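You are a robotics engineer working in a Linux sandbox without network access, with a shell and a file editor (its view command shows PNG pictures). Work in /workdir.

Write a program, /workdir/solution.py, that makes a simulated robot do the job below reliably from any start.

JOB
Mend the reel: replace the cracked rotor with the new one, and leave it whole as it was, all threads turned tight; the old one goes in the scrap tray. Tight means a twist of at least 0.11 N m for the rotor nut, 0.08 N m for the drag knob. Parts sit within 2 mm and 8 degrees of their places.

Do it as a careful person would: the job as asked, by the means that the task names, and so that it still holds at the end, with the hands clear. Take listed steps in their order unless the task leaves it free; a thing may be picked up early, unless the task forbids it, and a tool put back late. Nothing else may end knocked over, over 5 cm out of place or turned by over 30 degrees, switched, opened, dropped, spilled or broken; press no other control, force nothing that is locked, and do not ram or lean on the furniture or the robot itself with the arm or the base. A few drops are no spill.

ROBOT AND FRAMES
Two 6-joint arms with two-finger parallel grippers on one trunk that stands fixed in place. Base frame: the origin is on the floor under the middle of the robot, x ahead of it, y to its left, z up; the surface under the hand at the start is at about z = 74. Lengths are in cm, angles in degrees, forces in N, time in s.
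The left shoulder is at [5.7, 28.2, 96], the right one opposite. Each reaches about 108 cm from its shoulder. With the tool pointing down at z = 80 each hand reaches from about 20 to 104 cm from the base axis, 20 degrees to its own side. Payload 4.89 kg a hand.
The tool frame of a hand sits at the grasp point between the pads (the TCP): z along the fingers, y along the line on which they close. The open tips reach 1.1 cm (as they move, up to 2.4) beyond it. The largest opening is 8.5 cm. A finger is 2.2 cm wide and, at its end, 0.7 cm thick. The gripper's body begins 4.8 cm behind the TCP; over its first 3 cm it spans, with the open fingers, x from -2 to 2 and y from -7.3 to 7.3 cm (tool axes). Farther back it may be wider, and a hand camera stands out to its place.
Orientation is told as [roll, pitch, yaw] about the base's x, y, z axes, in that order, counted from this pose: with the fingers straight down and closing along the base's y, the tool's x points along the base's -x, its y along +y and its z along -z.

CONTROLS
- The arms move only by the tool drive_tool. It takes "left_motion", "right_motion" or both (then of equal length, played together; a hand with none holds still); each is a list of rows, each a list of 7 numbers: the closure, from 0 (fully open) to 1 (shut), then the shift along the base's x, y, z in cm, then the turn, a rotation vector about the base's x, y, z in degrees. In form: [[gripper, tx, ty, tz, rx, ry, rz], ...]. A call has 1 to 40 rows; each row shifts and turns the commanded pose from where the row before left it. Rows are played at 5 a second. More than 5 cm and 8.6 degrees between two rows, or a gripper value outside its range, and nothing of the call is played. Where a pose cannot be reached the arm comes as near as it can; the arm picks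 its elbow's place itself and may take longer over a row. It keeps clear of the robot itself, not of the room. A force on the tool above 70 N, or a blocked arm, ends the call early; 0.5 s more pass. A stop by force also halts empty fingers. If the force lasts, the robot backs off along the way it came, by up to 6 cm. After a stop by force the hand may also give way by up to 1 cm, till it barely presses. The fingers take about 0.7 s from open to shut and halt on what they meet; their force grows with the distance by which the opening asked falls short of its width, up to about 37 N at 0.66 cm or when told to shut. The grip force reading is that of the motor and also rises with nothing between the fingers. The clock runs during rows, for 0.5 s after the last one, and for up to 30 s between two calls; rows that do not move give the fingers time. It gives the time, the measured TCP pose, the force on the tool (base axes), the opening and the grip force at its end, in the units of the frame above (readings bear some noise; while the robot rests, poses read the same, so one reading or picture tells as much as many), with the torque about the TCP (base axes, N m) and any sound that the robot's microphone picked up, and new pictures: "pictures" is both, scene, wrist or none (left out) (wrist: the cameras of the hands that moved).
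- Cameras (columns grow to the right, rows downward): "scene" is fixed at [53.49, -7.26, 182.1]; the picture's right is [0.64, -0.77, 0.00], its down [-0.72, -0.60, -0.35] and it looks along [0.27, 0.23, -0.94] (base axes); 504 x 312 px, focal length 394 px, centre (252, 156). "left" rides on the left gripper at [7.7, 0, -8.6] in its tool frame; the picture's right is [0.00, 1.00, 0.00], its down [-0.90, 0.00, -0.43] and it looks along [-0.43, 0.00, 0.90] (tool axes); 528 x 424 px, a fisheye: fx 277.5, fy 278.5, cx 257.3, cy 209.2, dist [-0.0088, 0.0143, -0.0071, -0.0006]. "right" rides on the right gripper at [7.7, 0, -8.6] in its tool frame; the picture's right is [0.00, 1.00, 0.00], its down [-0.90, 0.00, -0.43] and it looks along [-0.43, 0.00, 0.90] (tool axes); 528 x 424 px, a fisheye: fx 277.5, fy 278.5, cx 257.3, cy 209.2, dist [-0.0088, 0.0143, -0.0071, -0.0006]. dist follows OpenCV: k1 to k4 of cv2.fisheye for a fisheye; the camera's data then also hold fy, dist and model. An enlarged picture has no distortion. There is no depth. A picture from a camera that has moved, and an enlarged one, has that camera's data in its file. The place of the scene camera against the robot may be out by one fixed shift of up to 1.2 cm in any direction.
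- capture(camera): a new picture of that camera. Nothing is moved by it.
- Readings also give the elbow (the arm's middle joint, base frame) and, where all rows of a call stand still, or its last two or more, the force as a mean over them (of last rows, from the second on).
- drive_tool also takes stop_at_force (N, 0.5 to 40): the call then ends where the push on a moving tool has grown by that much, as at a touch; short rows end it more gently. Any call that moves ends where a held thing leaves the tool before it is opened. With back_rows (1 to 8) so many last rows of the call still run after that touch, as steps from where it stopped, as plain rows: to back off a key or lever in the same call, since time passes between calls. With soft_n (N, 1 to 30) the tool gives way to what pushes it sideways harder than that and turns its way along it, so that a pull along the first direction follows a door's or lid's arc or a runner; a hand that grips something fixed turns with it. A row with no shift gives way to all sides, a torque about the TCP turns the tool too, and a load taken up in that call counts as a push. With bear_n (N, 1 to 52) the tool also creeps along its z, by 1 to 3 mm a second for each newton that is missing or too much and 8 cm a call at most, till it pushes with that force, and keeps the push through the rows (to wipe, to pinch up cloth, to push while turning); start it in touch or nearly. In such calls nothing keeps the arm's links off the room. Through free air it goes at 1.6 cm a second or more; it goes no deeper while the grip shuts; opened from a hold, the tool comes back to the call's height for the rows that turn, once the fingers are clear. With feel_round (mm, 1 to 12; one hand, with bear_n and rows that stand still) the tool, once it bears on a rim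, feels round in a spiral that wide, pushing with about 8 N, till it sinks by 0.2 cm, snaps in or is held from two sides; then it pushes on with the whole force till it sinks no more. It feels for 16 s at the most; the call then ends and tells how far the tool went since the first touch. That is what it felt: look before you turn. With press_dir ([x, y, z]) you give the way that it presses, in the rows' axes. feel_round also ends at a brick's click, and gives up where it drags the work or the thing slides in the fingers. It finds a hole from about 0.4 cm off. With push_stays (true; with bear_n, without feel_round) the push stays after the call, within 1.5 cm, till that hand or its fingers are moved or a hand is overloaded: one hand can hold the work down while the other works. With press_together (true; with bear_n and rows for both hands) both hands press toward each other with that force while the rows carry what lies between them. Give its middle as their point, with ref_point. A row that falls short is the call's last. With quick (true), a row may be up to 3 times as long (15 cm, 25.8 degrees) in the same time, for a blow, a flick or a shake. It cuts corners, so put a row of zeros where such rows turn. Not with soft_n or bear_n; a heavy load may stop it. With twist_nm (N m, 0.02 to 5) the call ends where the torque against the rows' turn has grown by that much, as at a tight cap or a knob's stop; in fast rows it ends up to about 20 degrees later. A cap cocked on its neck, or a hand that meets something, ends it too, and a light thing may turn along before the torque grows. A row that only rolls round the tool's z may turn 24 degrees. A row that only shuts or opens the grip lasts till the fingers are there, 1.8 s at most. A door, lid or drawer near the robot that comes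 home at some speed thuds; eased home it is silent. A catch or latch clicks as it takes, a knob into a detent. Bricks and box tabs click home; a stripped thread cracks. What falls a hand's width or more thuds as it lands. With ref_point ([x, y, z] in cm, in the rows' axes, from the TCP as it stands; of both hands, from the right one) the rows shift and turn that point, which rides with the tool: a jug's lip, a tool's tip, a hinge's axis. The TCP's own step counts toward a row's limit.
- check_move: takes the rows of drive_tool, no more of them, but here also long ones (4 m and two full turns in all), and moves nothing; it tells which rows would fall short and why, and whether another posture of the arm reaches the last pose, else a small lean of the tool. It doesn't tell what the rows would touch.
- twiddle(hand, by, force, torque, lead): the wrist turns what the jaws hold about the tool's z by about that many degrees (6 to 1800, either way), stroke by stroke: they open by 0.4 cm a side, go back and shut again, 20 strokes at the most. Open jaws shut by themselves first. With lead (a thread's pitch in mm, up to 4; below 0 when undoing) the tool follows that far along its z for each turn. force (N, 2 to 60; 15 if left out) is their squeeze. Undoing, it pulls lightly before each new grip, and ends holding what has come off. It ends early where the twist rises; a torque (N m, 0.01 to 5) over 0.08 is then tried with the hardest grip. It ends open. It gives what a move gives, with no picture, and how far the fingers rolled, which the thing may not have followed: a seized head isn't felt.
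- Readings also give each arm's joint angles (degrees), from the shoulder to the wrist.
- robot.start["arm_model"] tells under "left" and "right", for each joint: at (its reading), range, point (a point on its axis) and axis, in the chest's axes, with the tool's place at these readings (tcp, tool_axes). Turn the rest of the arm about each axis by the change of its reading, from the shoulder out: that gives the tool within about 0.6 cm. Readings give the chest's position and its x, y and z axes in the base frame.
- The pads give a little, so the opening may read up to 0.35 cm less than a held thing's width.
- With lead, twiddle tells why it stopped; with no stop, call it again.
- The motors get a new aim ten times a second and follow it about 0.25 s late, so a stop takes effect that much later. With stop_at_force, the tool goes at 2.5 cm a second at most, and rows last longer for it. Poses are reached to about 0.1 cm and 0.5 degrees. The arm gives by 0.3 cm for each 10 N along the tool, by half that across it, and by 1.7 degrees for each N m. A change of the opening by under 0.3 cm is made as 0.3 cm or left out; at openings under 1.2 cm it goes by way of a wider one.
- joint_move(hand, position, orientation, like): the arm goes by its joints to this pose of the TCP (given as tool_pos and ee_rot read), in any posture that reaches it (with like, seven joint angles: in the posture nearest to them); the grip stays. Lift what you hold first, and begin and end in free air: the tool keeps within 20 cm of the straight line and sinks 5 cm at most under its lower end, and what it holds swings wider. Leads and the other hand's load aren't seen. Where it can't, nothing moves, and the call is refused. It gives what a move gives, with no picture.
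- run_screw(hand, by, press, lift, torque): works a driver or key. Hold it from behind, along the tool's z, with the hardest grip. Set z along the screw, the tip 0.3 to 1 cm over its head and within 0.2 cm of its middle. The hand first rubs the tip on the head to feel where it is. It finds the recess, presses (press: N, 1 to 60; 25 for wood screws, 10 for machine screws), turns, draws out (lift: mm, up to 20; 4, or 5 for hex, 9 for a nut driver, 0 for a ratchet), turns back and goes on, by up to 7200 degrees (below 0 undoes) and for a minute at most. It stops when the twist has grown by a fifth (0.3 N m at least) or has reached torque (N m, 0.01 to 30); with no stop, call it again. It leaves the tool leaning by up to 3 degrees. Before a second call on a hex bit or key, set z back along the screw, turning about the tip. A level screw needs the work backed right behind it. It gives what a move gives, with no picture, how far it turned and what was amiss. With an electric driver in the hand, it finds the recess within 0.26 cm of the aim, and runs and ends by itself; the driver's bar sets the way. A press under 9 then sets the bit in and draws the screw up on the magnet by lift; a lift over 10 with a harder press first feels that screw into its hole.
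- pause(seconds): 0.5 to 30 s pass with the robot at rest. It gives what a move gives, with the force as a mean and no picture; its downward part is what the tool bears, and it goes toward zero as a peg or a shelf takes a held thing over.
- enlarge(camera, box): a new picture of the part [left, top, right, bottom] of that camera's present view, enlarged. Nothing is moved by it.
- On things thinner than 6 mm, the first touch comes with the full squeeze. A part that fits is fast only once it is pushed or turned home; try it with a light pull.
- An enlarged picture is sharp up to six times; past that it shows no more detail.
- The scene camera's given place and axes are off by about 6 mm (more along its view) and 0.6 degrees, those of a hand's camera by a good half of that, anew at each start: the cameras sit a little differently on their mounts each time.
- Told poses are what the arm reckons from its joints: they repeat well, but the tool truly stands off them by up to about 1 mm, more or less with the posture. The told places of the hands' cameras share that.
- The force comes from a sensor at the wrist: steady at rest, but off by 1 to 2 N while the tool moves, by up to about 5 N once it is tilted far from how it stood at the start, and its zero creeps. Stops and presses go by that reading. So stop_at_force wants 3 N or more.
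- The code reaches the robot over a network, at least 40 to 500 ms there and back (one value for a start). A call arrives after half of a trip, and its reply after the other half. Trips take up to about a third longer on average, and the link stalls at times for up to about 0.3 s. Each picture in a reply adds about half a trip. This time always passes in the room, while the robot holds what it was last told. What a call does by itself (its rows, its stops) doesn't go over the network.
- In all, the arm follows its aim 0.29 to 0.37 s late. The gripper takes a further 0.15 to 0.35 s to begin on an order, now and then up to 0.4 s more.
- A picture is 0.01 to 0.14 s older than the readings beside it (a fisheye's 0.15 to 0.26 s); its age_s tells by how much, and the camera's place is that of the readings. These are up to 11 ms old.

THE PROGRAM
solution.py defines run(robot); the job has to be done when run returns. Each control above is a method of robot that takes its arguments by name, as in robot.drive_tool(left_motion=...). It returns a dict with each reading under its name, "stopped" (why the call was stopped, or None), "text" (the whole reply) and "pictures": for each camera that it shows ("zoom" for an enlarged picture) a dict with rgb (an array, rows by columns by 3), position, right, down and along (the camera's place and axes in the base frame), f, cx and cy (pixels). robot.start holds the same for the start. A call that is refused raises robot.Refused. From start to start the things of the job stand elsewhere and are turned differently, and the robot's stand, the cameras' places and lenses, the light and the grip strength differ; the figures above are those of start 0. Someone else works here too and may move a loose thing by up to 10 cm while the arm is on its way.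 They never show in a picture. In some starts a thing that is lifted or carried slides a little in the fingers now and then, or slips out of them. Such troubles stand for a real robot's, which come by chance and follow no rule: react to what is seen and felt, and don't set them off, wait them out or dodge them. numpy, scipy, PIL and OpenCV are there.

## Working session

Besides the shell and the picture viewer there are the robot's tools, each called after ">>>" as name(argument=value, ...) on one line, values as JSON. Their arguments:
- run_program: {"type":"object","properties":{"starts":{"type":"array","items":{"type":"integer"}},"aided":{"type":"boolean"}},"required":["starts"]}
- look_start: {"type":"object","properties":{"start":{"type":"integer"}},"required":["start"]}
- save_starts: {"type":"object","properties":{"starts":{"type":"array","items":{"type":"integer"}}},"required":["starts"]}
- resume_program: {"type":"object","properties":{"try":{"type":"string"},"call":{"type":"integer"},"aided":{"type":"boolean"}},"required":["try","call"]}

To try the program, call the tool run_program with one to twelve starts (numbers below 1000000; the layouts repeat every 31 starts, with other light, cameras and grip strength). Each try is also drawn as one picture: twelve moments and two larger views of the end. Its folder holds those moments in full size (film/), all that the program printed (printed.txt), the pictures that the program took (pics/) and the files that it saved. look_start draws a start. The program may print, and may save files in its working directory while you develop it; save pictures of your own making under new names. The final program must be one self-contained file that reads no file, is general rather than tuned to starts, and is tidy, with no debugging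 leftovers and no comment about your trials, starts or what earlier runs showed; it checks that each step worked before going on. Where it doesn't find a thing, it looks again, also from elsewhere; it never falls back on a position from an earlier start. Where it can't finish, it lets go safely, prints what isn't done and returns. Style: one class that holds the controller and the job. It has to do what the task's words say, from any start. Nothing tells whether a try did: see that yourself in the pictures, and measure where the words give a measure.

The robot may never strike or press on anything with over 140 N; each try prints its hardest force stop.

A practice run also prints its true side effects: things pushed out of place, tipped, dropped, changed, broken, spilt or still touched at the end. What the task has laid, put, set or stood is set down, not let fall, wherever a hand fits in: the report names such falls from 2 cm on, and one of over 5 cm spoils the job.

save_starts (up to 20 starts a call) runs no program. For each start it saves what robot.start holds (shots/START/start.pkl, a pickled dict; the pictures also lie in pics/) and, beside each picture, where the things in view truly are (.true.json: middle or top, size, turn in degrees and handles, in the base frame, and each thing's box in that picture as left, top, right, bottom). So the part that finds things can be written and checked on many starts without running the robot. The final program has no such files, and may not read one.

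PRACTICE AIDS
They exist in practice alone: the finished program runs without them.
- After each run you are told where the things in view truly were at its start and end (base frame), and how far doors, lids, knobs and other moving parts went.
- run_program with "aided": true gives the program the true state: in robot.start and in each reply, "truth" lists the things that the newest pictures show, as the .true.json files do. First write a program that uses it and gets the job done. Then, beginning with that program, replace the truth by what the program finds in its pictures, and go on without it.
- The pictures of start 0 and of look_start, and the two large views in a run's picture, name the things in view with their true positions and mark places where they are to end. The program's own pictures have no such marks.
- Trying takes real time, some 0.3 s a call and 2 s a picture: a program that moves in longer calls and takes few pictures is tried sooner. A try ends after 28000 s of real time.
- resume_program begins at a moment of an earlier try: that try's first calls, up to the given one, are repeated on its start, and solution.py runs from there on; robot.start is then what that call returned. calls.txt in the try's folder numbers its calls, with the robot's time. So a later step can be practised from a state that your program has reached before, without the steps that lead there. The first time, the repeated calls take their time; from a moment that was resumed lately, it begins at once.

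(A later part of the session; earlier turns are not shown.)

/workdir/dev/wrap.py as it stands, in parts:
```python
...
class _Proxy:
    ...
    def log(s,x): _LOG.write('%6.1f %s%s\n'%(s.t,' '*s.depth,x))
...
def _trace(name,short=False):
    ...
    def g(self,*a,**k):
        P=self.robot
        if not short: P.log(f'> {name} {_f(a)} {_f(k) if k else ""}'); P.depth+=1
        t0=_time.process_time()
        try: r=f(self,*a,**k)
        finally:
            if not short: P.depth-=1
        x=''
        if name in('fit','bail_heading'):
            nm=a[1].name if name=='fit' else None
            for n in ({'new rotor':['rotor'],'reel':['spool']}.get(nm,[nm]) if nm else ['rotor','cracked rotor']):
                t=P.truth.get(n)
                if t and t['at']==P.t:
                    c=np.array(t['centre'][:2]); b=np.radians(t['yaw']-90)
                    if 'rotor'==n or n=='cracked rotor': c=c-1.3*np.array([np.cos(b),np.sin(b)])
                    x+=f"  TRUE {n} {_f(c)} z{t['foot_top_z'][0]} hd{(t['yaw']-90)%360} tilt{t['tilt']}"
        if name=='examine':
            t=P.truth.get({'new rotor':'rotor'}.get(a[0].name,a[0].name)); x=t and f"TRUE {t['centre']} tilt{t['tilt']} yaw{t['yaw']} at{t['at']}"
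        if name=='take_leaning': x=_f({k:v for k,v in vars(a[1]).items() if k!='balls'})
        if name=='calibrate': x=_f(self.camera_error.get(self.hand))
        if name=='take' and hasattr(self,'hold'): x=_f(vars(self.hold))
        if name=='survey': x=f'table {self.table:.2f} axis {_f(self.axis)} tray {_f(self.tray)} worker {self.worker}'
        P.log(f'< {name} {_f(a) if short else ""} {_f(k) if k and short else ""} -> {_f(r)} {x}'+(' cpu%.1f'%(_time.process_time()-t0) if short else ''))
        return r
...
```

```bash
cd /workdir/dev; sed -i "s/nm=a\[1\].name if name=='fit'/nm=getattr(a[1],'name','bore') if name=='fit'/" wrap.py; for r in 017_start3 017_start10; do grep -n -i -E "70 N|overload|blocked|above" /workdir/runs/$r/log.txt | cut -c1-420; done
```

```text
274: 372.4    #156 l n15  p[61.6, 0.62, 79.11] e[-5.05, 7.16, -18.92] r[18.2, -66.7, 27.1] F[33.1, 2.8, 13.0] Mz-0.61 w5.8 g0.0 left hand out of reach, approached as far as the arm can: row 1 (row 1: the arm would meet the robot's body; short by 0.2 cm and 5.0 degrees) | stops so far: 1, the hardest at 270 N | stopped in row 2 (left hand): the force on the tool passed its limit at 270 
286: 376.0     #161 l n3  p[65.78, 2.95, 79.11] e[4.18, 2.33, -13.43] r[9.1, -64.1, 35.9] F[17.8, -4.8, -19.7] Mz0.86 w6.64 g0.1 stops so far: 2, the hardest at 270 N | stopped in row 3 (left hand): the force on the tool passed its limit at 193 N (the readings are from after the stop); the commanded pose is now the measured one
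289: 379.1     #163 l n7  p[71.34, 3.15, 79.69] e[5.56, 0.2, 0.58] r[-13.8, -62.0, 58.4] F[27.7, 0.2, 4.2] Mz0.11 w8.4 g0.1 the left forearm leant on something, up to 482 N | hardest press of base, trunk or arm so far: 251 N | stops so far: 3, the hardest at 270 N | stopped in row 3 (left hand): the arm was blocked (forearm on something outside); the commanded pose is now the measu
291: 380.1     #165 l n10  p[71.87, 3.02, 78.36] e[0.53, -0.13, -1.33] r[-21.2, -61.8, 64.2] F[21.5, -7.6, -19.7] Mz0.88 w8.37 g0.1 left hand out of reach, approached as far as the arm can: row 1 (row 1: the arm would meet the robot's body; short by 0.0 cm and 7.0 degrees) | hardest press of base, trunk or arm so far: 251 N | stops so far: 4, the hardest at 270 N | stopped in row 1 (left h
293: 381.6     #167 l n26  p[71.53, 2.75, 79.32] e[-0.34, -0.27, 0.96] r[-22.9, -62.3, 52.8] F[-2.6, 1.3, 1.6] Mz-0.24 w8.51 g0.0 the left forearm leant on something, up to 73 N | hardest press of base, trunk or arm so far: 251 N | stops so far: 5, the hardest at 270 N | stopped in row 4 (left hand): the arm was blocked (forearm on something outside); the commanded pose is now the measur
297: 386.3    #169 l n5  p[71.54, 2.73, 98.02] e[0.01, -0.02, -0.01] r[-22.8, -62.2, 52.7] F[-2.1, 1.6, 2.3] Mz-0.26 w8.51 g0.1 hardest press of base, trunk or arm so far: 251 N | stops so far: 5, the hardest at 270 N
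298: 390.9    #170 l n19  p[68.0, 24.96, 110.11] e[0.0, -0.04, 0.08] r[-0.3, -15.1, 0.0] F[-0.1, -0.5, 0.8] Mz0.03 w8.51 g0.1 hardest press of base, trunk or arm so far: 251 N | stops so far: 5, the hardest at 270 N
310: 395.7     #175 l n11  p[68.51, -4.49, 96.04] e[0.01, 0.01, -0.01] r[-0.5, -0.1, 0.4] F[0.3, 1.1, -0.4] Mz0.0 w8.51 g0.1 hardest press of base, trunk or arm so far: 251 N | stops so far: 5, the hardest at 270 N
313: 398.0     #177 l n3  p[68.52, -4.47, 96.06] e[0.02, 0.03, 0.01] r[-0.5, -0.1, 0.4] F[0.5, 0.7, -0.4] Mz0.01 w8.51 g0.1 hardest press of base, trunk or arm so far: 251 N | stops so far: 5, the hardest at 270 N
315: 400.6     #179 l n8  p[68.51, -4.47, 96.05] e[0.01, 0.03, 0.0] r[-0.4, -0.2, 120.0] F[1.1, 0.3, -0.7] Mz0.0 w8.51 g0.1 hardest press of base, trunk or arm so far: 251 N | stops so far: 5, the hardest at 270 N
317: 404.2     #181 l n13  p[68.51, -4.48, 96.07] e[0.01, 0.02, 0.02] r[-0.3, -0.2, -120.0] F[1.1, -0.5, 0.0] Mz0.0 w8.51 g0.0 hardest press of base, trunk or arm so far: 251 N | stops so far: 5, the hardest at 270 N
329: 410.9     #185 l n11  p[70.37, -2.18, 98.05] e[-0.07, 0.02, 0.02] r[-0.3, -0.1, 49.5] F[-0.2, -0.1, -0.8] Mz-0.01 w3.0 g0.0 hardest press of base, trunk or arm so far: 251 N | stops so far: 5, the hardest at 270 N
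330: 412.5     #186 l n4  p[70.48, -2.23, 98.05] e[0.04, -0.03, 0.02] r[-0.1, 20.7, 49.4] F[1.4, -0.7, -0.3] Mz-0.1 w3.0 g0.1 hardest press of base, trunk or arm so far: 251 N | stops so far: 5, the hardest at 270 N
331: 420.1     #187 l n34 {'stop_at_force': 4.0} p[70.48, -2.18, 81.38] e[0.04, 0.02, -0.09] r[-0.1, 20.7, 49.4] F[1.1, 0.1, -0.4] Mz-0.04 w3.0 g0.0 hardest press of base, trunk or arm so far: 251 N | stops so far: 5, the hardest at 270 N
332: 422.9     #188 l n10 {'stop_at_force': 4.0} p[69.21, -3.62, 76.81] e[-0.08, -0.09, 0.02] r[-0.1, 20.7, 48.9] F[0.9, -1.1, 0.0] Mz-0.07 w3.0 g0.1 hardest press of base, trunk or arm so far: 251 N | stops so far: 5, the hardest at 270 N
333: 424.8     #189 l n2  p[69.21, -3.61, 76.81] e[-0.08, -0.08, 0.02] r[-0.1, 20.7, 48.9] F[1.3, -1.2, 0.0] Mz-0.09 w1.57 g43.3 hardest press of base, trunk or arm so far: 251 N | stops so far: 5, the hardest at 270 N
335: 427.6      #190 l n10 {'stop_at_force': 10} p[70.45, -2.3, 81.51] e[0.08, -0.03, 0.02] r[-0.1, 20.7, 48.9] F[1.7, -1.0, -0.9] Mz-0.12 w1.57 g42.7 hardest press of base, trunk or arm so far: 251 N | stops so far: 5, the hardest at 270 N
336: 429.2      #191 l n4  p[70.42, -2.31, 98.09] e[0.05, -0.04, 0.06] r[0.0, 20.3, 49.0] F[1.2, -0.8, -0.3] Mz-0.09 w1.57 g43.2 hardest press of base, trunk or arm so far: 251 N | stops so far: 5, the hardest at 270 N
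337: 430.8      #192 l n4  p[70.51, -2.32, 98.09] e[0.09, -0.01, 0.06] r[-0.3, -0.2, 49.0] F[0.5, -0.7, -0.3] Mz0.0 w1.57 g42.5 hardest press of base, trunk or arm so far: 251 N | stops so far: 5, the hardest at 270 N
341: 433.0     #193 l n7  p[63.1, 3.33, 91.49] e[0.1, -0.01, 0.01] r[-0.2, -0.3, 90.2] F[0.4, 0.1, -0.6] Mz0.02 w1.57 g42.9 hardest press of base, trunk or arm so far: 251 N | stops so far: 5, the hardest at 270 N
342: 435.8     #194 l n10  p[63.06, 3.31, 91.54] e[0.06, -0.03, 0.06] r[-0.2, -45.3, 90.1] F[1.0, 0.5, -0.2] Mz0.16 w1.57 g43.0 hardest press of base, trunk or arm so far: 251 N | stops so far: 5, the hardest at 270 N
343: 437.2     #195 l n3  p[63.06, 3.29, 80.56] e[0.06, -0.05, 0.0] r[-0.2, -45.3, 90.1] F[0.5, 0.5, -0.2] Mz0.11 w1.57 g42.2 hardest press of base, trunk or arm so far: 251 N | stops so far: 5, the hardest at 270 N
344: 440.1     #196 l n11 {'stop_at_force': 4.0} p[63.09, 3.3, 76.56] e[0.09, -0.04, 1.0] r[-0.2, -45.3, 90.1] F[0.6, 0.4, 0.3] Mz0.08 w1.57 g42.9 hardest press of base, trunk or arm so far: 251 N | stops so far: 5, the hardest at 270 N | stopped in row 11 (left hand): the force on the tool changed by as much as was asked; the commanded pose now lies on the row's line, as far along as the tool got
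345: 442.1     #197 l n4  p[63.08, 3.3, 76.56] e[-0.01, 0.0, 0.0] r[-0.2, -45.3, 90.2] F[0.5, 0.5, -0.6] Mz0.1 w2.55 g0.1 hardest press of base, trunk or arm so far: 251 N | stops so far: 5, the hardest at 270 N
347: 444.9      #198 l n10 {'stop_at_force': 10} p[63.04, -0.32, 80.08] e[-0.03, -0.07, 0.0] r[-0.2, -45.3, 90.2] F[0.2, -0.4, -0.1] Mz0.07 w2.55 g0.0 hardest press of base, trunk or arm so far: 251 N | stops so far: 5, the hardest at 270 N
348: 446.3      #199 l n3  p[63.08, -0.29, 93.52] e[0.01, -0.04, -0.01] r[-0.3, -45.1, 90.2] F[0.8, 0.3, 0.0] Mz0.13 w2.55 g0.1 hardest press of base, trunk or arm so far: 251 N | stops so far: 5, the hardest at 270 N
349: 448.5      #200 l n7  p[63.06, -0.35, 93.5] e[-0.02, -0.06, -0.03] r[0.2, -0.1, 90.3] F[0.3, -0.5, -0.2] Mz0.0 w2.55 g0.1 hardest press of base, trunk or arm so far: 251 N | stops so far: 5, the hardest at 270 N
355: 451.4     #201 l n7  p[62.94, 4.47, 93.99] e[-0.06, -0.03, -0.03] r[-0.1, -0.2, -0.1] F[1.0, -1.0, 0.9] Mz-0.01 w8.51 g0.2 hardest press of base, trunk or arm so far: 251 N | stops so far: 5, the hardest at 270 N
358: 453.7     #203 l n3  p[62.94, 4.47, 93.98] e[-0.06, -0.03, -0.04] r[-0.1, -0.2, -0.1] F[0.8, -1.2, 0.8] Mz0.0 w8.51 g0.1 hardest press of base, trunk or arm so far: 251 N | stops so far: 5, the hardest at 270 N
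360: 456.3     #205 l n8  p[62.94, 4.46, 93.99] e[-0.06, -0.04, -0.03] r[0.0, -0.2, 119.8] F[0.6, 0.6, -0.3] Mz0.01 w8.48 g0.0 hardest press of base, trunk or arm so far: 251 N | stops so far: 5, the hardest at 270 N
362: 459.9     #207 l n13  p[62.95, 4.44, 93.98] e[-0.05, -0.06, -0.04] r[0.0, -0.1, -120.2] F[0.5, 0.7, -0.1] Mz0.0 w8.51 g0.1 hardest press of base, trunk or arm so far: 251 N | stops so far: 5, the hardest at 270 N
411: 466.2  #209 l n13  p[81.97, 4.86, 97.96] e[-0.03, -0.09, -0.07] r[0.1, -0.1, 0.1] F[0.0, 0.1, -1.0] Mz-0.01 w8.48 g0.1 hardest press of base, trunk or arm so far: 251 N | stops so far: 5, the hardest at 270 N
414: 468.8  #211 l n4  p[81.96, 4.84, 92.89] e[-0.04, -0.11, -0.04] r[0.1, -0.1, 0.1] F[0.6, -0.2, -0.4] Mz0.02 w3.47 g0.0 hardest press of base, trunk or arm so far: 251 N | stops so far: 5, the hardest at 270 N
415: 470.0  #212 l n2  p[82.05, 4.93, 92.62] e[0.05, -0.02, -0.01] r[0.1, -0.1, 0.1] F[0.9, -1.5, 0.1] Mz0.02 w3.47 g0.1 hardest press of base, trunk or arm so far: 251 N | stops so far: 5, the hardest at 270 N
416: 471.6  #213 l n4 {'stop_at_force': 4.0} p[82.03, 4.91, 91.07] e[0.03, -0.04, 0.02] r[0.1, -0.1, 0.1] F[0.2, 0.3, 0.0] Mz0.01 w3.47 g0.1 hardest press of base, trunk or arm so far: 251 N | stops so far: 5, the hardest at 270 N
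417: 473.2  #214 l n2  p[82.03, 4.91, 91.07] e[0.03, -0.04, 0.02] r[0.1, -0.1, 0.1] F[0.5, -0.3, 0.3] Mz0.01 w2.27 g43.3 hardest press of base, trunk or arm so far: 251 N | stops so far: 5, the hardest at 270 N
418: 476.8  #215 l n14 {'stop_at_force': 10} p[82.03, 4.91, 98.06] e[0.03, -0.04, 0.03] r[0.1, -0.1, 0.1] F[0.4, 0.1, -0.9] Mz0.01 w2.27 g42.5 hardest press of base, trunk or arm so far: 251 N | stops so far: 5, the hardest at 270 N
423: 479.6 #217 l n9  p[60.07, -2.16, 91.69] e[0.07, 0.09, 0.06] r[0.0, -0.1, -44.7] F[0.7, 0.1, 0.1] Mz0.0 w2.27 g43.1 hardest press of base, trunk or arm so far: 251 N | stops so far: 5, the hardest at 270 N
424: 482.4 #218 l n10  p[60.04, -2.27, 91.69] e[0.04, -0.02, 0.06] r[1.1, -78.7, -45.5] F[-2.9, -1.3, 2.9] Mz0.43 w2.27 g42.8 hardest press of base, trunk or arm so far: 251 N | stops so far: 5, the hardest at 270 N
425: 484.4 #219 l n6  p[60.04, -2.24, 91.69] e[0.04, 0.01, 0.06] r[0.2, -86.6, -44.5] F[-2.7, -0.9, 2.9] Mz0.38 w8.51 g0.2 heard: thud | hardest press of base, trunk or arm so far: 251 N | stops so far: 5, the hardest at 270 N
426: 487.5 #220 l n11  p[60.07, -2.24, 96.04] e[0.07, 0.01, 0.01] r[0.1, -0.1, -44.7] F[1.0, 0.7, -0.2] Mz-0.01 w8.51 g0.0 hardest press of base, trunk or arm so far: 251 N | stops so far: 5, the hardest at 270 N
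429: 489.1  #221 l n1  p[60.07, -2.24, 96.07] e[0.07, 0.01, 0.04] r[0.1, -0.1, -44.7] F[0.7, 0.2, -0.3] Mz-0.01 w3.53 g0.1 hardest press of base, trunk or arm so far: 251 N | stops so far: 5, the hardest at 270 N
430: 490.1  #222 l n1  p[60.07, -2.24, 96.07] e[0.07, 0.01, 0.04] r[0.1, -0.1, -44.7] F[1.2, 0.1, -0.4] Mz0.0 w3.53 g0.0 hardest press of base, trunk or arm so far: 251 N | stops so far: 5, the hardest at 270 N
433: 492.3    #223 l n7  p[60.08, -2.22, 98.07] e[0.01, 0.02, 0.04] r[0.2, -0.1, -0.1] F[0.5, -0.4, -0.1] Mz0.0 w8.51 g0.1 hardest press of base, trunk or arm so far: 251 N | stops so far: 5, the hardest at 270 N
445: 495.7     #228 l n5  p[68.8, -10.76, 92.88] e[0.0, -0.06, 0.03] r[0.2, -0.1, -0.1] F[0.3, 0.1, -0.3] Mz0.0 w8.51 g0.1 hardest press of base, trunk or arm so far: 251 N | stops so far: 5, the hardest at 270 N
448: 498.0     #230 l n3  p[68.81, -10.73, 92.9] e[0.01, -0.03, 0.05] r[0.2, -0.1, -0.1] F[0.4, 0.2, -0.2] Mz0.0 w8.51 g0.0 hardest press of base, trunk or arm so far: 251 N | stops so far: 5, the hardest at 270 N
450: 500.6     #232 l n8  p[68.82, -10.73, 92.9] e[0.02, -0.03, 0.05] r[-0.2, 0.0, 119.7] F[0.4, -0.2, -0.6] Mz0.0 w8.51 g0.1 hardest press of base, trunk or arm so far: 251 N | stops so far: 5, the hardest at 270 N
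452: 504.2     #234 l n13  p[68.8, -10.73, 92.91] e[0.0, -0.03, 0.06] r[-0.1, -0.1, -120.3] F[0.0, -0.1, -0.8] Mz0.0 w8.51 g0.0 hardest press of base, trunk or arm so far: 251 N | stops so far: 5, the hardest at 270 N
501: 510.4  #236 l n14  p[82.09, 4.97, 98.05] e[0.09, 0.02, 0.02] r[0.0, -0.1, -0.2] F[0.5, -0.6, -0.6] Mz0.01 w8.51 g0.0 hardest press of base, trunk or arm so far: 251 N | stops so far: 5, the hardest at 270 N
504: 513.0  #238 l n5  p[82.04, 4.93, 91.68] e[0.04, -0.02, 0.0] r[0.1, -0.1, -0.2] F[0.3, 0.2, 0.0] Mz0.03 w3.39 g0.1 hardest press of base, trunk or arm so far: 251 N | stops so far: 5, the hardest at 270 N
505: 514.2  #239 l n2  p[82.02, 4.92, 91.4] e[0.02, -0.03, 0.02] r[0.0, -0.1, -0.2] F[0.0, -0.6, -0.8] Mz0.03 w3.39 g0.0 hardest press of base, trunk or arm so far: 251 N | stops so far: 5, the hardest at 270 N
506: 515.8  #240 l n4 {'stop_at_force': 4.0} p[82.0, 5.0, 89.79] e[-0.0, 0.05, 0.01] r[0.1, -0.1, -0.2] F[0.7, -0.3, -0.5] Mz0.01 w3.39 g0.0 hardest press of base, trunk or arm so far: 251 N | stops so far: 5, the hardest at 270 N
507: 517.6  #241 l n2  p[82.0, 4.96, 89.81] e[-0.0, 0.01, 0.03] r[0.0, -0.1, -0.2] F[1.2, -1.9, -0.1] Mz0.0 w2.49 g42.3 hardest press of base, trunk or arm so far: 251 N | stops so far: 5, the hardest at 270 N
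509: 522.0   #242 l n11  p[82.0, 4.96, 89.78] e[-0.0, 0.01, 0.0] r[0.0, 0.0, 178.0] F[0.3, -0.4, -0.1] Mz-0.01 w2.49 g42.8 hardest press of base, trunk or arm so far: 251 N | stops so far: 5, the hardest at 270 N
510: 526.5   #243 l n18  p[82.03, 4.95, 89.89] e[0.03, 0.0, -0.23] r[0.1, 0.0, 148.3] F[0.0, 0.1, -8.7] Mz0.0 w2.49 g42.8 hardest press of base, trunk or arm so far: 251 N | stops so far: 5, the hardest at 270 N
511: 532.9   #244 l n17  p[82.02, 4.95, 89.94] e[0.02, 0.0, 0.07] r[-0.2, -0.1, 178.0] F[1.0, 0.8, -0.6] Mz-0.01 w2.49 g42.5 hardest press of base, trunk or arm so far: 251 N | stops so far: 5, the hardest at 270 N
512: 537.3   #245 l n18  p[82.01, 4.95, 90.04] e[0.01, 0.0, -0.24] r[0.0, 0.1, 148.0] F[0.4, 0.3, -8.7] Mz0.0 w2.49 g43.3 hardest press of base, trunk or arm so far: 251 N | stops so far: 5, the hardest at 270 N
513: 543.5   #246 l n17  p[82.03, 4.96, 90.0] e[0.03, 0.01, 0.04] r[0.0, -0.1, 178.1] F[1.4, 0.0, -1.2] Mz-0.01 w2.49 g43.0 hardest press of base, trunk or arm so far: 251 N | stops so far: 5, the hardest at 270 N
514: 548.0   #247 l n18  p[82.03, 4.96, 90.08] e[0.03, 0.01, -0.26] r[0.0, -0.1, 148.1] F[0.6, 0.4, -8.9] Mz0.01 w2.49 g42.8 hardest press of base, trunk or arm so far: 251 N | stops so far: 5, the hardest at 270 N
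515: 554.1   #248 l n17  p[82.03, 4.97, 90.06] e[0.03, 0.02, 0.0] r[-0.1, -0.2, 178.2] F[0.7, -0.9, 0.1] Mz0.0 w2.49 g42.7 hardest press of base, trunk or arm so far: 251 N | stops so far: 5, the hardest at 270 N
516: 558.5   #249 l n18  p[82.01, 4.95, 90.17] e[0.01, 0.0, -0.23] r[0.0, -0.2, 148.3] F[0.0, 0.1, -8.7] Mz-0.01 w2.49 g42.6 hardest press of base, trunk or arm so far: 251 N | stops so far: 5, the hardest at 270 N
517: 564.7   #250 l n17  p[82.08, 4.95, 90.25] e[0.08, 0.0, 0.1] r[0.0, 0.0, 178.2] F[0.5, -0.6, -0.8] Mz-0.02 w2.49 g42.6 hardest press of base, trunk or arm so far: 251 N | stops so far: 5, the hardest at 270 N
518: 569.1   #251 l n18  p[82.06, 4.91, 90.32] e[0.06, -0.04, -0.27] r[0.0, 0.3, 148.2] F[3.0, -4.3, -5.8] Mz-0.02 w2.49 g42.9 hardest press of base, trunk or arm so far: 251 N | stops so far: 5, the hardest at 270 N
519: 575.0   #252 l n17  p[82.07, 4.95, 90.27] e[0.07, 0.0, 0.03] r[0.1, -0.1, 177.8] F[0.9, -1.2, -0.4] Mz-0.01 w2.49 g43.0 hardest press of base, trunk or arm so far: 251 N | stops so far: 5, the hardest at 270 N
520: 579.4   #253 l n18  p[82.05, 4.91, 90.36] e[0.05, -0.04, -0.25] r[0.0, 0.0, 148.1] F[0.3, -0.9, -8.4] Mz0.03 w2.49 g42.7 hardest press of base, trunk or arm so far: 251 N | stops so far: 5, the hardest at 270 N
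< truncated lines 67-167 >
... n8  p[71.13, 27.4, 90.04] e[0.09, 0.04, 0.01] r[18.3, 45.4, 57.8] F[2.9, -1.6, -0.6] Mz-0.31 w8.51 g0.0 hardest press of base, trunk or arm so far: 251 N | stops so far: 5, the hardest at 270 N
881: 896.8     #425 l n18 {'stop_at_force': 4.0} p[71.02, 27.41, 81.0] e[-0.02, 0.05, -0.07] r[18.8, 45.2, 57.8] F[2.8, -1.1, 0.0] Mz-0.26 w8.51 g0.0 hardest press of base, trunk or arm so far: 251 N | stops so far: 5, the hardest at 270 N
882: 898.9     #426 l n10 {'stop_at_force': 4.0} p[69.41, 26.38, 79.45] e[1.52, 1.01, 1.71] r[18.8, 45.2, 57.8] F[3.3, -1.1, 0.1] Mz-0.29 w8.51 g0.2 hardest press of base, trunk or arm so far: 251 N | stops so far: 5, the hardest at 270 N | stopped in row 7 (left hand): the force on the tool changed by as much as was asked; the commanded pose now lies on the row's line, as far along as the tool got
884: 901.8      #427 l n10 {'stop_at_force': 10} p[72.63, 28.45, 82.69] e[0.07, 0.09, -0.1] r[18.8, 45.2, 57.7] F[2.3, -1.7, -0.9] Mz-0.31 w8.51 g0.0 hardest press of base, trunk or arm so far: 251 N | stops so far: 5, the hardest at 270 N
885: 903.0      #428 l n2  p[72.66, 28.46, 90.01] e[0.1, 0.1, -0.02] r[18.7, 45.0, 57.7] F[1.9, -1.4, -0.4] Mz-0.26 w8.51 g0.1 hardest press of base, trunk or arm so far: 251 N | stops so far: 5, the hardest at 270 N
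886: 905.4      #429 l n8  p[72.75, 28.51, 89.96] e[0.09, 0.05, -0.07] r[0.1, 0.0, 58.0] F[0.1, -0.4, 0.2] Mz0.0 w8.51 g0.1 hardest press of base, trunk or arm so far: 251 N | stops so far: 5, the hardest at 270 N
891: 907.6    #430 l n7  p[72.88, 28.59, 97.98] e[0.13, 0.08, -0.05] r[0.0, 0.0, 0.1] F[0.4, -0.3, -0.5] Mz0.0 w8.51 g0.0 hardest press of base, trunk or arm so far: 251 N | stops so far: 5, the hardest at 270 N
903: 911.1     #435 l n5  p[66.1, 23.33, 89.95] e[0.1, 0.08, -0.08] r[0.0, -0.1, 0.1] F[0.8, 0.0, -0.3] Mz0.0 w8.51 g0.0 hardest press of base, trunk or arm so far: 251 N | stops so far: 5, the hardest at 270 N
906: 913.5     #437 l n3  p[66.11, 23.34, 89.95] e[0.11, 0.09, -0.08] r[0.0, 0.0, 0.1] F[0.5, 0.1, 0.4] Mz0.01 w8.51 g0.0 hardest press of base, trunk or arm so far: 251 N | stops so far: 5, the hardest at 270 N
908: 916.1     #439 l n8  p[66.12, 23.34, 89.95] e[0.12, 0.09, -0.08] r[0.1, -0.1, 120.1] F[0.5, -0.3, -0.2] Mz0.0 w8.51 g0.0 hardest press of base, trunk or arm so far: 251 N | stops so far: 5, the hardest at 270 N
910: 919.7     #441 l n13  p[66.12, 23.34, 89.96] e[0.12, 0.09, -0.07] r[-0.1, -0.2, -120.0] F[1.0, -0.6, 0.6] Mz0.01 w8.51 g0.0 hardest press of base, trunk or arm so far: 251 N | stops so far: 5, the hardest at 270 N
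922: 931.0     #445 l n11  p[70.42, 26.77, 89.9] e[0.06, 0.1, -0.13] r[0.2, 0.1, 57.6] F[1.1, -0.5, -0.1] Mz0.0 w8.51 g0.1 hardest press of base, trunk or arm so far: 251 N | stops so far: 5, the hardest at 270 N
923: 933.4     #446 l n8  p[70.46, 26.75, 89.99] e[0.1, 0.08, -0.04] r[19.2, 44.6, 57.7] F[3.4, -0.7, -0.2] Mz-0.25 w8.51 g0.1 hardest press of base, trunk or arm so far: 251 N | stops so far: 5, the hardest at 270 N
924: 937.8     #447 l n18 {'stop_at_force': 4.0} p[70.31, 26.73, 81.19] e[-0.05, 0.06, 0.06] r[18.8, 45.1, 57.4] F[3.6, -1.4, -0.6] Mz-0.34 w8.51 g0.0 hardest press of base, trunk or arm so far: 251 N | stops so far: 5, the hardest at 270 N
925: 940.1     #448 l n11 {'stop_at_force': 4.0} p[68.76, 25.79, 79.52] e[1.56, 1.05, 1.75] r[19.3, 44.7, 57.8] F[2.8, -1.0, -0.3] Mz-0.24 w8.51 g0.2 hardest press of base, trunk or arm so far: 251 N | stops so far: 5, the hardest at 270 N | stopped in row 8 (left hand): the force on the tool changed by as much as was asked; the commanded pose now lies on the row's line, as far along as the tool got
927: 943.1      #449 l n11 {'stop_at_force': 10} p[71.96, 27.81, 82.8] e[0.03, 0.09, -0.07] r[19.3, 44.7, 57.8] F[2.2, -2.1, -0.2] Mz-0.33 w8.51 g0.0 hardest press of base, trunk or arm so far: 251 N | stops so far: 5, the hardest at 270 N
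928: 944.3      #450 l n2  p[71.97, 27.79, 89.96] e[0.04, 0.07, -0.07] r[19.2, 44.6, 57.7] F[2.7, -1.3, 0.2] Mz-0.28 w8.51 g0.1 hardest press of base, trunk or arm so far: 251 N | stops so far: 5, the hardest at 270 N
929: 946.7      #451 l n8  p[72.07, 27.85, 89.95] e[0.1, 0.06, -0.08] r[-0.1, 0.0, 57.8] F[1.0, 0.3, 0.1] Mz0.0 w8.51 g0.2 hardest press of base, trunk or arm so far: 251 N | stops so far: 5, the hardest at 270 N
934: 948.9    #452 l n7  p[72.15, 27.93, 97.95] e[0.08, 0.08, -0.08] r[-0.1, -0.1, 0.0] F[0.1, -0.2, -0.4] Mz0.0 w8.51 g0.1 hardest press of base, trunk or arm so far: 251 N | stops so far: 5, the hardest at 270 N
946: 952.4     #457 l n5  p[65.29, 23.1, 89.97] e[0.04, 0.1, -0.06] r[-0.1, -0.1, 0.0] F[0.6, -0.6, 0.5] Mz0.01 w8.51 g0.1 hardest press of base, trunk or arm so far: 251 N | stops so far: 5, the hardest at 270 N
949: 954.7     #459 l n3  p[65.29, 23.11, 89.96] e[0.04, 0.11, -0.07] r[-0.1, 0.0, 0.0] F[0.5, -0.5, 0.4] Mz0.01 w8.51 g0.0 hardest press of base, trunk or arm so far: 251 N | stops so far: 5, the hardest at 270 N
951: 957.3     #461 l n8  p[65.3, 23.11, 89.98] e[0.05, 0.11, -0.05] r[0.0, -0.1, 120.0] F[0.6, 0.1, 0.1] Mz0.01 w8.51 g0.1 hardest press of base, trunk or arm so far: 251 N | stops so far: 5, the hardest at 270 N
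953: 960.9     #463 l n13  p[65.31, 23.11, 89.99] e[0.06, 0.11, -0.04] r[-0.2, -0.2, -119.9] F[-0.1, -0.1, 0.5] Mz0.01 w8.51 g0.0 hardest press of base, trunk or arm so far: 251 N | stops so far: 5, the hardest at 270 N
965: 970.0     #467 l n3  p[69.48, 25.76, 89.96] e[0.04, 0.09, -0.07] r[-0.1, -0.1, -123.4] F[0.4, 0.2, -0.2] Mz0.01 w8.51 g0.0 hardest press of base, trunk or arm so far: 251 N | stops so far: 5, the hardest at 270 N
966: 972.4     #468 l n8  p[69.49, 25.78, 90.01] e[0.05, 0.11, -0.02] r[-19.0, -45.4, -123.5] F[2.3, -1.3, 0.4] Mz-0.25 w8.51 g0.1 hardest press of base, trunk or arm so far: 251 N | stops so far: 5, the hardest at 270 N
967: 976.6     #469 l n17 {'stop_at_force': 4.0} p[69.51, 25.58, 81.64] e[0.07, -0.09, -0.12] r[-19.1, -45.4, -123.4] F[2.7, -0.3, -0.3] Mz-0.19 w8.51 g0.0 hardest press of base, trunk or arm so far: 251 N | stops so far: 5, the hardest at 270 N
968: 978.6     #470 l n10 {'stop_at_force': 4.0} p[68.01, 24.81, 80.21] e[1.78, 1.05, 1.76] r[-19.1, -45.4, -123.4] F[1.9, -1.1, -0.1] Mz-0.23 w8.51 g0.1 hardest press of base, trunk or arm so far: 251 N | stops so far: 5, the hardest at 270 N | stopped in row 7 (left hand): the force on the tool changed by as much as was asked; the commanded pose now lies on the row's line, as far along as the tool got
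970: 981.6      #471 l n11 {'stop_at_force': 10} p[71.24, 26.7, 83.53] e[0.01, -0.02, 0.0] r[-19.1, -45.4, -123.4] F[2.6, -2.0, 0.1] Mz-0.33 w8.51 g0.1 hardest press of base, trunk or arm so far: 251 N | stops so far: 5, the hardest at 270 N
971: 982.8      #472 l n2  p[71.22, 26.68, 90.05] e[-0.01, -0.04, 0.02] r[-19.0, -45.3, -123.4] F[2.8, -1.2, -0.2] Mz-0.29 w8.51 g0.0 hardest press of base, trunk or arm so far: 251 N | stops so far: 5, the hardest at 270 N
972: 985.2      #473 l n8  p[71.27, 26.57, 90.1] e[0.05, -0.11, 0.07] r[-0.1, 0.0, -123.4] F[0.5, -0.5, 0.2] Mz0.01 w8.51 g0.1 hardest press of base, trunk or arm so far: 251 N | stops so far: 5, the hardest at 270 N
977: 988.0    #474 l n10  p[71.27, 26.5, 98.07] e[0.0, -0.07, 0.04] r[-0.1, 0.0, 0.1] F[0.2, -0.4, -0.6] Mz-0.01 w8.51 g0.0 hardest press of base, trunk or arm so far: 251 N | stops so far: 5, the hardest at 270 N
989: 991.3     #479 l n4  p[65.74, 23.12, 90.06] e[-0.01, -0.13, 0.03] r[-0.1, 0.0, 0.1] F[0.3, -0.4, 0.5] Mz0.01 w8.51 g0.1 hardest press of base, trunk or arm so far: 251 N | stops so far: 5, the hardest at 270 N
992: 993.5     #481 l n3  p[65.75, 23.14, 90.01] e[0.0, -0.11, -0.02] r[-0.1, 0.0, 0.1] F[0.0, -0.3, 0.4] Mz0.01 w8.51 g0.0 hardest press of base, trunk or arm so far: 251 N | stops so far: 5, the hardest at 270 N
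994: 996.1     #483 l n8  p[65.76, 23.14, 90.01] e[0.01, -0.11, -0.02] r[0.0, 0.0, 119.9] F[0.8, -0.4, -0.3] Mz0.0 w8.51 g0.0 hardest press of base, trunk or arm so far: 251 N | stops so far: 5, the hardest at 270 N
996: 999.8     #485 l n13  p[65.75, 23.15, 90.03] e[0.0, -0.1, 0.0] r[0.2, 0.1, -120.2] F[0.8, 0.3, -0.4] Mz0.01 w8.51 g0.0 hardest press of base, trunk or arm so far: 251 N | stops so far: 5, the hardest at 270 N
1008:1010.9     #489 l n11  p[70.0, 26.77, 90.05] e[0.08, -0.09, 0.02] r[0.2, -0.1, 55.7] F[0.0, -0.7, -0.1] Mz-0.01 w8.51 g0.0 hardest press of base, trunk or arm so far: 251 N | stops so far: 5, the hardest at 270 N
1009:1013.3     #490 l n8  p[69.91, 26.74, 90.09] e[-0.01, -0.12, 0.06] r[14.0, 46.9, 56.2] F[2.5, -1.3, -0.1] Mz-0.29 w8.51 g0.0 hardest press of base, trunk or arm so far: 251 N | stops so far: 5, the hardest at 270 N
1010:1017.7     #491 l n18 {'stop_at_force': 4.0} p[69.96, 26.95, 81.03] e[0.04, 0.09, -0.1] r[13.8, 47.2, 55.6] F[1.8, -1.2, -0.1] Mz-0.23 w8.51 g0.0 hardest press of base, trunk or arm so far: 251 N | stops so far: 5, the hardest at 270 N
1011:1020.5     #492 l n10 {'stop_at_force': 4.0} p[67.42, 24.92, 78.32] e[0.48, 0.33, 0.5] r[13.7, 47.2, 55.6] F[2.9, -1.2, 0.3] Mz-0.3 w8.51 g0.1 hardest press of base, trunk or arm so far: 251 N | stops so far: 5, the hardest at 270 N | stopped in row 10 (left hand): the force on the tool changed by as much as was asked; the commanded pose now lies on the row's line, as far along as the tool got
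1013:1023.5      #493 l n11 {'stop_at_force': 10} p[70.41, 27.26, 81.66] e[-0.0, 0.07, 0.04] r[13.8, 47.2, 55.6] F[2.3, -1.4, -0.5] Mz-0.28 w8.51 g0.1 hardest press of base, trunk or arm so far: 251 N | stops so far: 5, the hardest at 270 N
1014:1024.7      #494 l n2  p[70.42, 27.25, 90.1] e[0.01, 0.06, 0.07] r[13.4, 46.9, 55.4] F[3.2, -1.5, -0.6] Mz-0.35 w8.51 g0.1 hardest press of base, trunk or arm so far: 251 N | stops so far: 5, the hardest at 270 N
1015:1027.1      #495 l n8  p[70.4, 27.3, 90.08] e[-0.02, 0.05, 0.05] r[0.1, -0.2, 56.0] F[0.3, -0.7, 0.3] Mz0.0 w8.51 g0.0 hardest press of base, trunk or arm so far: 251 N | stops so far: 5, the hardest at 270 N
1020:1029.3    #496 l n7  p[70.38, 27.33, 98.03] e[-0.02, 0.03, 0.0] r[0.0, -0.3, 0.1] F[0.7, -0.4, -0.3] Mz0.0 w8.51 g0.0 hardest press of base, trunk or arm so far: 251 N | stops so far: 5, the hardest at 270 N
1032:1032.9     #501 l n5  p[64.24, 23.54, 90.01] e[-0.01, 0.04, -0.02] r[0.0, -0.3, 0.1] F[0.8, -1.2, -0.6] Mz0.02 w8.51 g0.0 hardest press of base, trunk or arm so far: 251 N | stops so far: 5, the hardest at 270 N
1035:1035.2     #503 l n3  p[64.24, 23.54, 90.02] e[-0.01, 0.04, -0.01] r[0.0, -0.2, 0.1] F[0.6, -0.9, -0.7] Mz0.02 w8.51 g0.0 hardest press of base, trunk or arm so far: 251 N | stops so far: 5, the hardest at 270 N
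1037:1037.8     #505 l n8  p[64.27, 23.55, 90.03] e[0.02, 0.05, 0.0] r[0.1, -0.3, 120.3] F[0.1, 0.4, 0.2] Mz0.01 w8.51 g0.1 hardest press of base, trunk or arm so far: 251 N | stops so far: 5, the hardest at 270 N
1039:1041.4     #507 l n13  p[64.27, 23.55, 90.06] e[0.02, 0.05, 0.03] r[0.0, -0.4, -119.7] F[0.6, -0.8, 0.4] Mz0.01 w8.51 g0.1 hardest press of base, trunk or arm so far: 251 N | stops so far: 5, the hardest at 270 N
1051:1051.5     #511 l n9  p[69.75, 25.84, 90.0] e[-0.03, 0.09, -0.03] r[0.0, -0.3, 0.4] F[-0.6, -0.5, 0.2] Mz0.0 w5.63 g0.1 hardest press of base, trunk or arm so far: 251 N | stops so far: 5, the hardest at 270 N
1052:1053.9     #512 l n8  p[69.74, 25.82, 90.13] e[-0.04, 0.07, 0.1] r[-19.4, 45.2, 0.5] F[3.1, -1.6, -0.5] Mz-0.32 w5.63 g0.2 hardest press of base, trunk or arm so far: 251 N | stops so far: 5, the hardest at 270 N
1053:1058.1     #513 l n17 {'stop_at_force': 4.0} p[69.73, 25.85, 81.54] e[-0.05, 0.1, -0.09] r[-19.5, 45.8, 0.4] F[2.7, -1.5, -0.6] Mz-0.27 w5.63 g0.0 hardest press of base, trunk or arm so far: 251 N | stops so far: 5, the hardest at 270 N
1054:1060.9     #514 l n10 {'stop_at_force': 4.0} p[66.45, 23.99, 78.38] e[0.01, -0.06, 0.05] r[-20.2, 45.3, 0.0] F[3.3, -1.7, 0.4] Mz-0.32 w5.63 g0.0 hardest press of base, trunk or arm so far: 251 N | stops so far: 5, the hardest at 270 N
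1055:1062.7     #515 l n2  p[66.45, 23.99, 78.38] e[0.01, -0.06, 0.05] r[-20.2, 45.3, -0.1] F[3.5, -1.8, 0.6] Mz-0.35 w4.09 g43.1 hardest press of base, trunk or arm so far: 251 N | stops so far: 5, the hardest at 270 N
1057:1065.5      #516 l n10 {'stop_at_force': 10} p[69.73, 25.72, 81.61] e[-0.06, 0.01, -0.07] r[-20.2, 45.3, 0.0] F[2.8, -0.9, -1.3] Mz-0.24 w4.09 g42.7 hardest press of base, trunk or arm so far: 251 N | stops so far: 5, the hardest at 270 N
1058:1066.7      #517 l n2  p[69.76, 25.74, 87.58] e[-0.03, 0.03, -0.05] r[-20.1, 45.2, 0.0] F[3.1, -2.1, -1.3] Mz-0.37 w4.09 g42.6 hardest press of base, trunk or arm so far: 251 N | stops so far: 5, the hardest at 270 N
1059:1069.1      #518 l n8  p[69.78, 25.75, 87.63] e[0.02, 0.01, 0.0] r[0.2, 0.1, 0.0] F[0.9, 0.0, -1.0] Mz-0.01 w4.09 g42.6 hardest press of base, trunk or arm so far: 251 N | stops so far: 5, the hardest at 270 N
1063:1072.1     #519 l n11  p[52.0, 22.9, 87.57] e[0.0, -0.03, -0.06] r[0.1, 0.0, 90.0] F[0.8, -1.2, -0.2] Mz0.01 w4.09 g43.1 hardest press of base, trunk or arm so far: 251 N | stops so far: 5, the hardest at 270 N
1064:1073.7     #520 l n4  p[52.01, 22.88, 87.58] e[0.01, -0.05, -0.05] r[0.0, -18.0, 90.1] F[0.7, -0.5, -1.0] Mz0.06 w4.09 g42.6 hardest press of base, trunk or arm so far: 251 N | stops so far: 5, the hardest at 270 N
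1065:1074.9     #521 l n2  p[51.99, 22.88, 82.33] e[-0.01, -0.05, -0.04] r[0.0, -18.0, 90.1] F[0.7, -0.8, -0.6] Mz0.06 w4.09 g42.3 hardest press of base, trunk or arm so far: 251 N | stops so far: 5, the hardest at 270 N
1066:1077.6     #522 l n10 {'stop_at_force': 4.0} p[52.05, 22.87, 78.48] e[0.05, -0.06, 1.11] r[-0.1, -18.0, 90.2] F[0.9, -0.6, 1.2] Mz0.06 w4.09 g42.6 hardest press of base, trunk or arm so far: 251 N | stops so far: 5, the hardest at 270 N | stopped in row 10 (left hand): the force on the tool changed by as much as was asked; the commanded pose now lies on the row's line, as far along as the tool got
1067:1079.6     #523 l n4  p[52.03, 22.87, 78.49] e[-0.02, 0.0, 0.01] r[0.0, -18.0, 90.1] F[0.7, -0.5, 0.5] Mz0.06 w5.21 g0.0 hardest press of base, trunk or arm so far: 251 N | stops so far: 5, the hardest at 270 N
1069:1082.6      #524 l n11 {'stop_at_force': 10} p[51.94, 21.36, 83.21] e[-0.09, 0.04, -0.04] r[-0.1, -18.0, 90.2] F[0.9, 0.4, -0.6] Mz0.04 w5.21 g0.0 hardest press of base, trunk or arm so far: 251 N | stops so far: 5, the hardest at 270 N
1070:1083.8      #525 l n2  p[51.95, 21.34, 90.0] e[-0.08, 0.02, -0.03] r[-0.1, -17.9, 90.1] F[0.0, -0.9, 0.2] Mz0.0 w5.21 g0.1 hardest press of base, trunk or arm so far: 251 N | stops so far: 5, the hardest at 270 N
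1071:1085.4      #526 l n4  p[51.93, 21.4, 90.09] e[-0.02, 0.06, 0.06] r[-0.2, -0.1, 90.2] F[-0.2, -1.0, 0.3] Mz0.0 w5.21 g0.1 hardest press of base, trunk or arm so far: 251 N | stops so far: 5, the hardest at 270 N
```

```bash
cd /workdir/dev; cat > lg.sh <<'E'
#!/bin/bash
# lg.sh run t0 t1 [all]
awk -v a=$2 -v b=$3 '$1>=a && $1<=b' /workdir/runs/$1/log.txt | sed -E -e 's/hardest press of[^|]*(\| )?//' -e 's/stops so far[^|]*(\| )?//' | grep -v -E "enlarge|capture|grasp_yaw|sight_held|< fit \(|< reaches|> spot|< spot" | { if [ -z "$4" ]; then grep -E -v "^ *[0-9.]+ +#[0-9]+ ([lr] n.* g[0-9.]+ ?$|check)"; else cat; fi; } | sed -E -e 's/: the force on the tool changed.*/ FORCE/' -e 's/: the held thing left.*/ LEFT/' -e 's/: the torque grew.*/ TWIST/' -e 's/TRUE/T/g' -e "s/\{'stop_at_force': ([0-9.]+)\}/sf\1/" -e 's/ cpu[0-9.]+//' -e 's/, /,/g' -e 's/ +/ /g' -e 's/stopped in row/stop/' -e 's/\((left|right) hand\)//' -e 's/\(pic,/(/' -e 's/ Mz[-0-9.]+//' | cut -c1-${W:-170} | head -${N:-60}
E
W=230 ./lg.sh 017_start10 350 372.5 all | tail -14; echo; t=$(grep -m1 "stops so far" /workdir/runs/017_start3/log.txt | awk '{print $1}'); W=260 ./lg.sh 017_start3 $(echo "$t-16" | bc) $t all | tail -14
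```

```text
 358.7 #149 check every row is in reach
 361.6 #150 l n9 p[66.63,-6.52,91.3] e[-0.12,-0.02,0.06] r[-0.2,-0.1,49.5] F[0.3,-0.3,-0.7] w1.6 g43.0 
 364.6 #151 l n10 p[66.73,-6.54,90.59] e[-0.02,-0.04,0.13] r[1.1,-76.1,48.3] F[-1.0,0.9,2.5] w1.6 g42.4 
 366.6 #152 l n6 p[66.66,-6.53,90.48] e[-0.09,-0.03,0.02] r[2.0,-81.5,47.9] F[-2.0,2.1,1.7] w8.51 g0.1 heard: thud
 367.6 #153 l n11 p[66.66,-6.54,90.6] e[-0.09,-0.04,-5.43] r[1.6,-80.8,48.3] F[-1.5,1.0,2.2] w8.51 g0.1 left hand out of reach,approached as far as the arm can: row 1 (row 1: the arm would meet the robot's body; short by 0.4 cm an
 367.6 TUMBLED spool spacer
 367.6 > recover (spool spacer) 
 369.2 #154 l n1 p[66.66,-6.54,90.6] e[0.0,0.0,0.0] r[1.6,-80.8,48.4] F[-1.7,1.1,1.7] w3.05 g0.1 
 370.2 #155 l n1 p[66.65,-6.54,93.87] e[-0.01,0.0,-0.03] r[1.6,-80.7,48.3] F[-2.2,1.1,1.1] w3.05 g0.1 
 370.2 > stand_up (spool spacer) 
 370.2 > find (spool spacer,None) 
 372.4 #156 l n15 p[61.6,0.62,79.11] e[-5.05,7.16,-18.92] r[18.2,-66.7,27.1] F[33.1,2.8,13.0] w5.8 g0.0 left hand out of reach,approached as far as the arm can: row 1 (row 1: the arm would meet the robot's body; short by 0.2 cm an
 372.4 < suspects (spool spacer) -> ((0.51,[54.75,-10.75]),(0.42,[48.75,-5.25]),(0.31,[58.75,19.75])) 
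 372.4 > examine (spool spacer,[54.75,-10.75]) 

 613.5 > take (click wheel) 
 631.7 < take -> True {offset=[0.02,0.01,2.52],width=2.30,hang=2.52,force=0.10,turn=0.20}
 631.7 < free_spot (click wheel,{'right'}) -> [64.0,2.5] 
 641.7 TUMBLED click wheel
 641.7 > recover (click wheel) 
 644.7 > stand_up (click wheel) 
 644.7 > find (click wheel,None) 
 646.6 < suspects (click wheel) -> ((1.42,[49.5,-7.5]),(1.23,[63.75,2.5]),(0.56,[50.75,22.25])) 
 646.6 > examine (click wheel,[63.61,2.56,74.0]) 
 649.6 < suspects (click wheel) -> ((1.42,[49.5,-8.0]),(1.18,[63.5,2.5]),(0.55,[66.0,17.25])) 
 658.6 < fit_lying ((pic,pic),click wheel,[63.5,2.5]) -> ([63.67,2.55,74.03],tilt1,0.45) 
 658.6 Traceback (most recent call last):
 File "solution.py",line 1340,in MAIN
 File "solution.py",line 1269,in gbash: bc: command not found
```

```bash
cd /workdir/dev; grep -n -m2 -E "passed its limit|blocked" /workdir/runs/017_start3/log.txt | cut -c1-600; n=$(grep -n -m1 -E "passed its limit|blocked" /workdir/runs/017_start3/log.txt | cut -d: -f1); sed -n "$((n-12)),$((n-1))p" /workdir/runs/017_start3/log.txt | cut -c1-330; grep -m1 "#156 " /workdir/runs/017_start10/log.txt; cat /workdir/runs/017_start10/calls.txt | sed -n 150,158p | cut -c1-300
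```

```text
425: 539.2 #236 r n6  p[55.28, -4.48, 79.14] e[-0.22, -3.73, -9.1] r[1.7, -68.4, -46.0] F[22.3, 5.6, -0.3] Mz-0.67 w5.03 g0.2 heard: thud | stops so far: 1, the hardest at 248 N | stopped in row 4 (right hand): the force on the tool passed its limit at 248 N (the readings are from after the stop); the commanded pose is now the measured one
 519.7  < grasp_yaw (spool spacer)  -> 0.00  cpu0.0
 522.9  #228 r n4  p[82.05, -5.02, 93.91] e[0.08, -0.04, -0.01] r[0.2, -0.2, 0.0] F[0.1, 0.3, 0.3] Mz0.01 w3.03 g0.0 
 524.1  #229 r n2  p[81.93, -5.04, 93.62] e[-0.04, -0.06, 0.0] r[0.2, -0.2, 0.0] F[0.4, 0.2, 0.4] Mz0.02 w3.03 g0.1 
 525.8  #230 r n4 {'stop_at_force': 4.0} p[81.95, -5.04, 92.03] e[-0.02, -0.06, -0.04] r[0.2, -0.2, 0.0] F[-0.3, 0.1, 0.9] Mz0.02 w3.03 g0.2 
 527.7  #231 r n2  p[81.95, -5.04, 92.06] e[-0.02, -0.06, -0.01] r[0.2, -0.2, 0.0] F[-0.4, -0.2, 0.8] Mz0.02 w1.6 g44.4 
 530.9  #232 r n12 {'stop_at_force': 10} p[81.96, -5.04, 98.02] e[-0.01, -0.06, 0.02] r[0.2, -0.2, 0.0] F[-0.3, -0.1, -0.9] Mz-0.01 w1.6 g44.3 
 530.9 < take   -> True {offset=[-0.01, 0.05, 2.61],width=1.60,hang=2.62,force=0.40,turn=-0.00}
 530.9 < free_spot (spool spacer,{'right'})  -> [55.5, -0.75]  cpu0.1
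 530.9 #233 check every row is in reach
 530.9 < reaches (([55.5, -0.75, 88.24, 0.0, 0.0, -45.67],[55.5, -0.75, 88.24, 0.0, -71.08, -45.67],[55.5, -0.75, 88.24, 0.0, -79.08, -45.67]))  -> True  cpu0.0
 534.4 #234 r n11  p[55.52, -0.78, 88.36] e[0.02, -0.03, 0.12] r[0.2, -0.2, -45.6] F[0.4, -0.1, -0.3] Mz0.02 w1.6 g43.7 
 537.1 #235 r n9  p[55.53, -0.75, 88.34] e[0.03, 0.0, 0.1] r[0.3, -71.3, -45.8] F[0.0, 0.4, -1.6] Mz-0.08 w1.6 g43.5 
 372.4    #156 l n15  p[61.6, 0.62, 79.11] e[-5.05, 7.16, -18.92] r[18.2, -66.7, 27.1] F[33.1, 2.8, 13.0] Mz-0.61 w5.8 g0.0 left hand out of reach, approached as far as the arm can: row 1 (row 1: the arm would meet the robot's body; short by 0.2 cm and 5.0 degrees) | stops so far: 1, the hardest at 270 N | stopped in row 2 (left hand): the force on the tool passed its limit at 270 
150 361.6 s drive_tool
151 364.6 s drive_tool
152 366.6 s drive_tool
153 367.6 s drive_tool
154 369.2 s drive_tool
155 370.2 s drive_tool
156 372.4 s drive_tool
157 372.5 s capture
158 372.7 s enlarge
```

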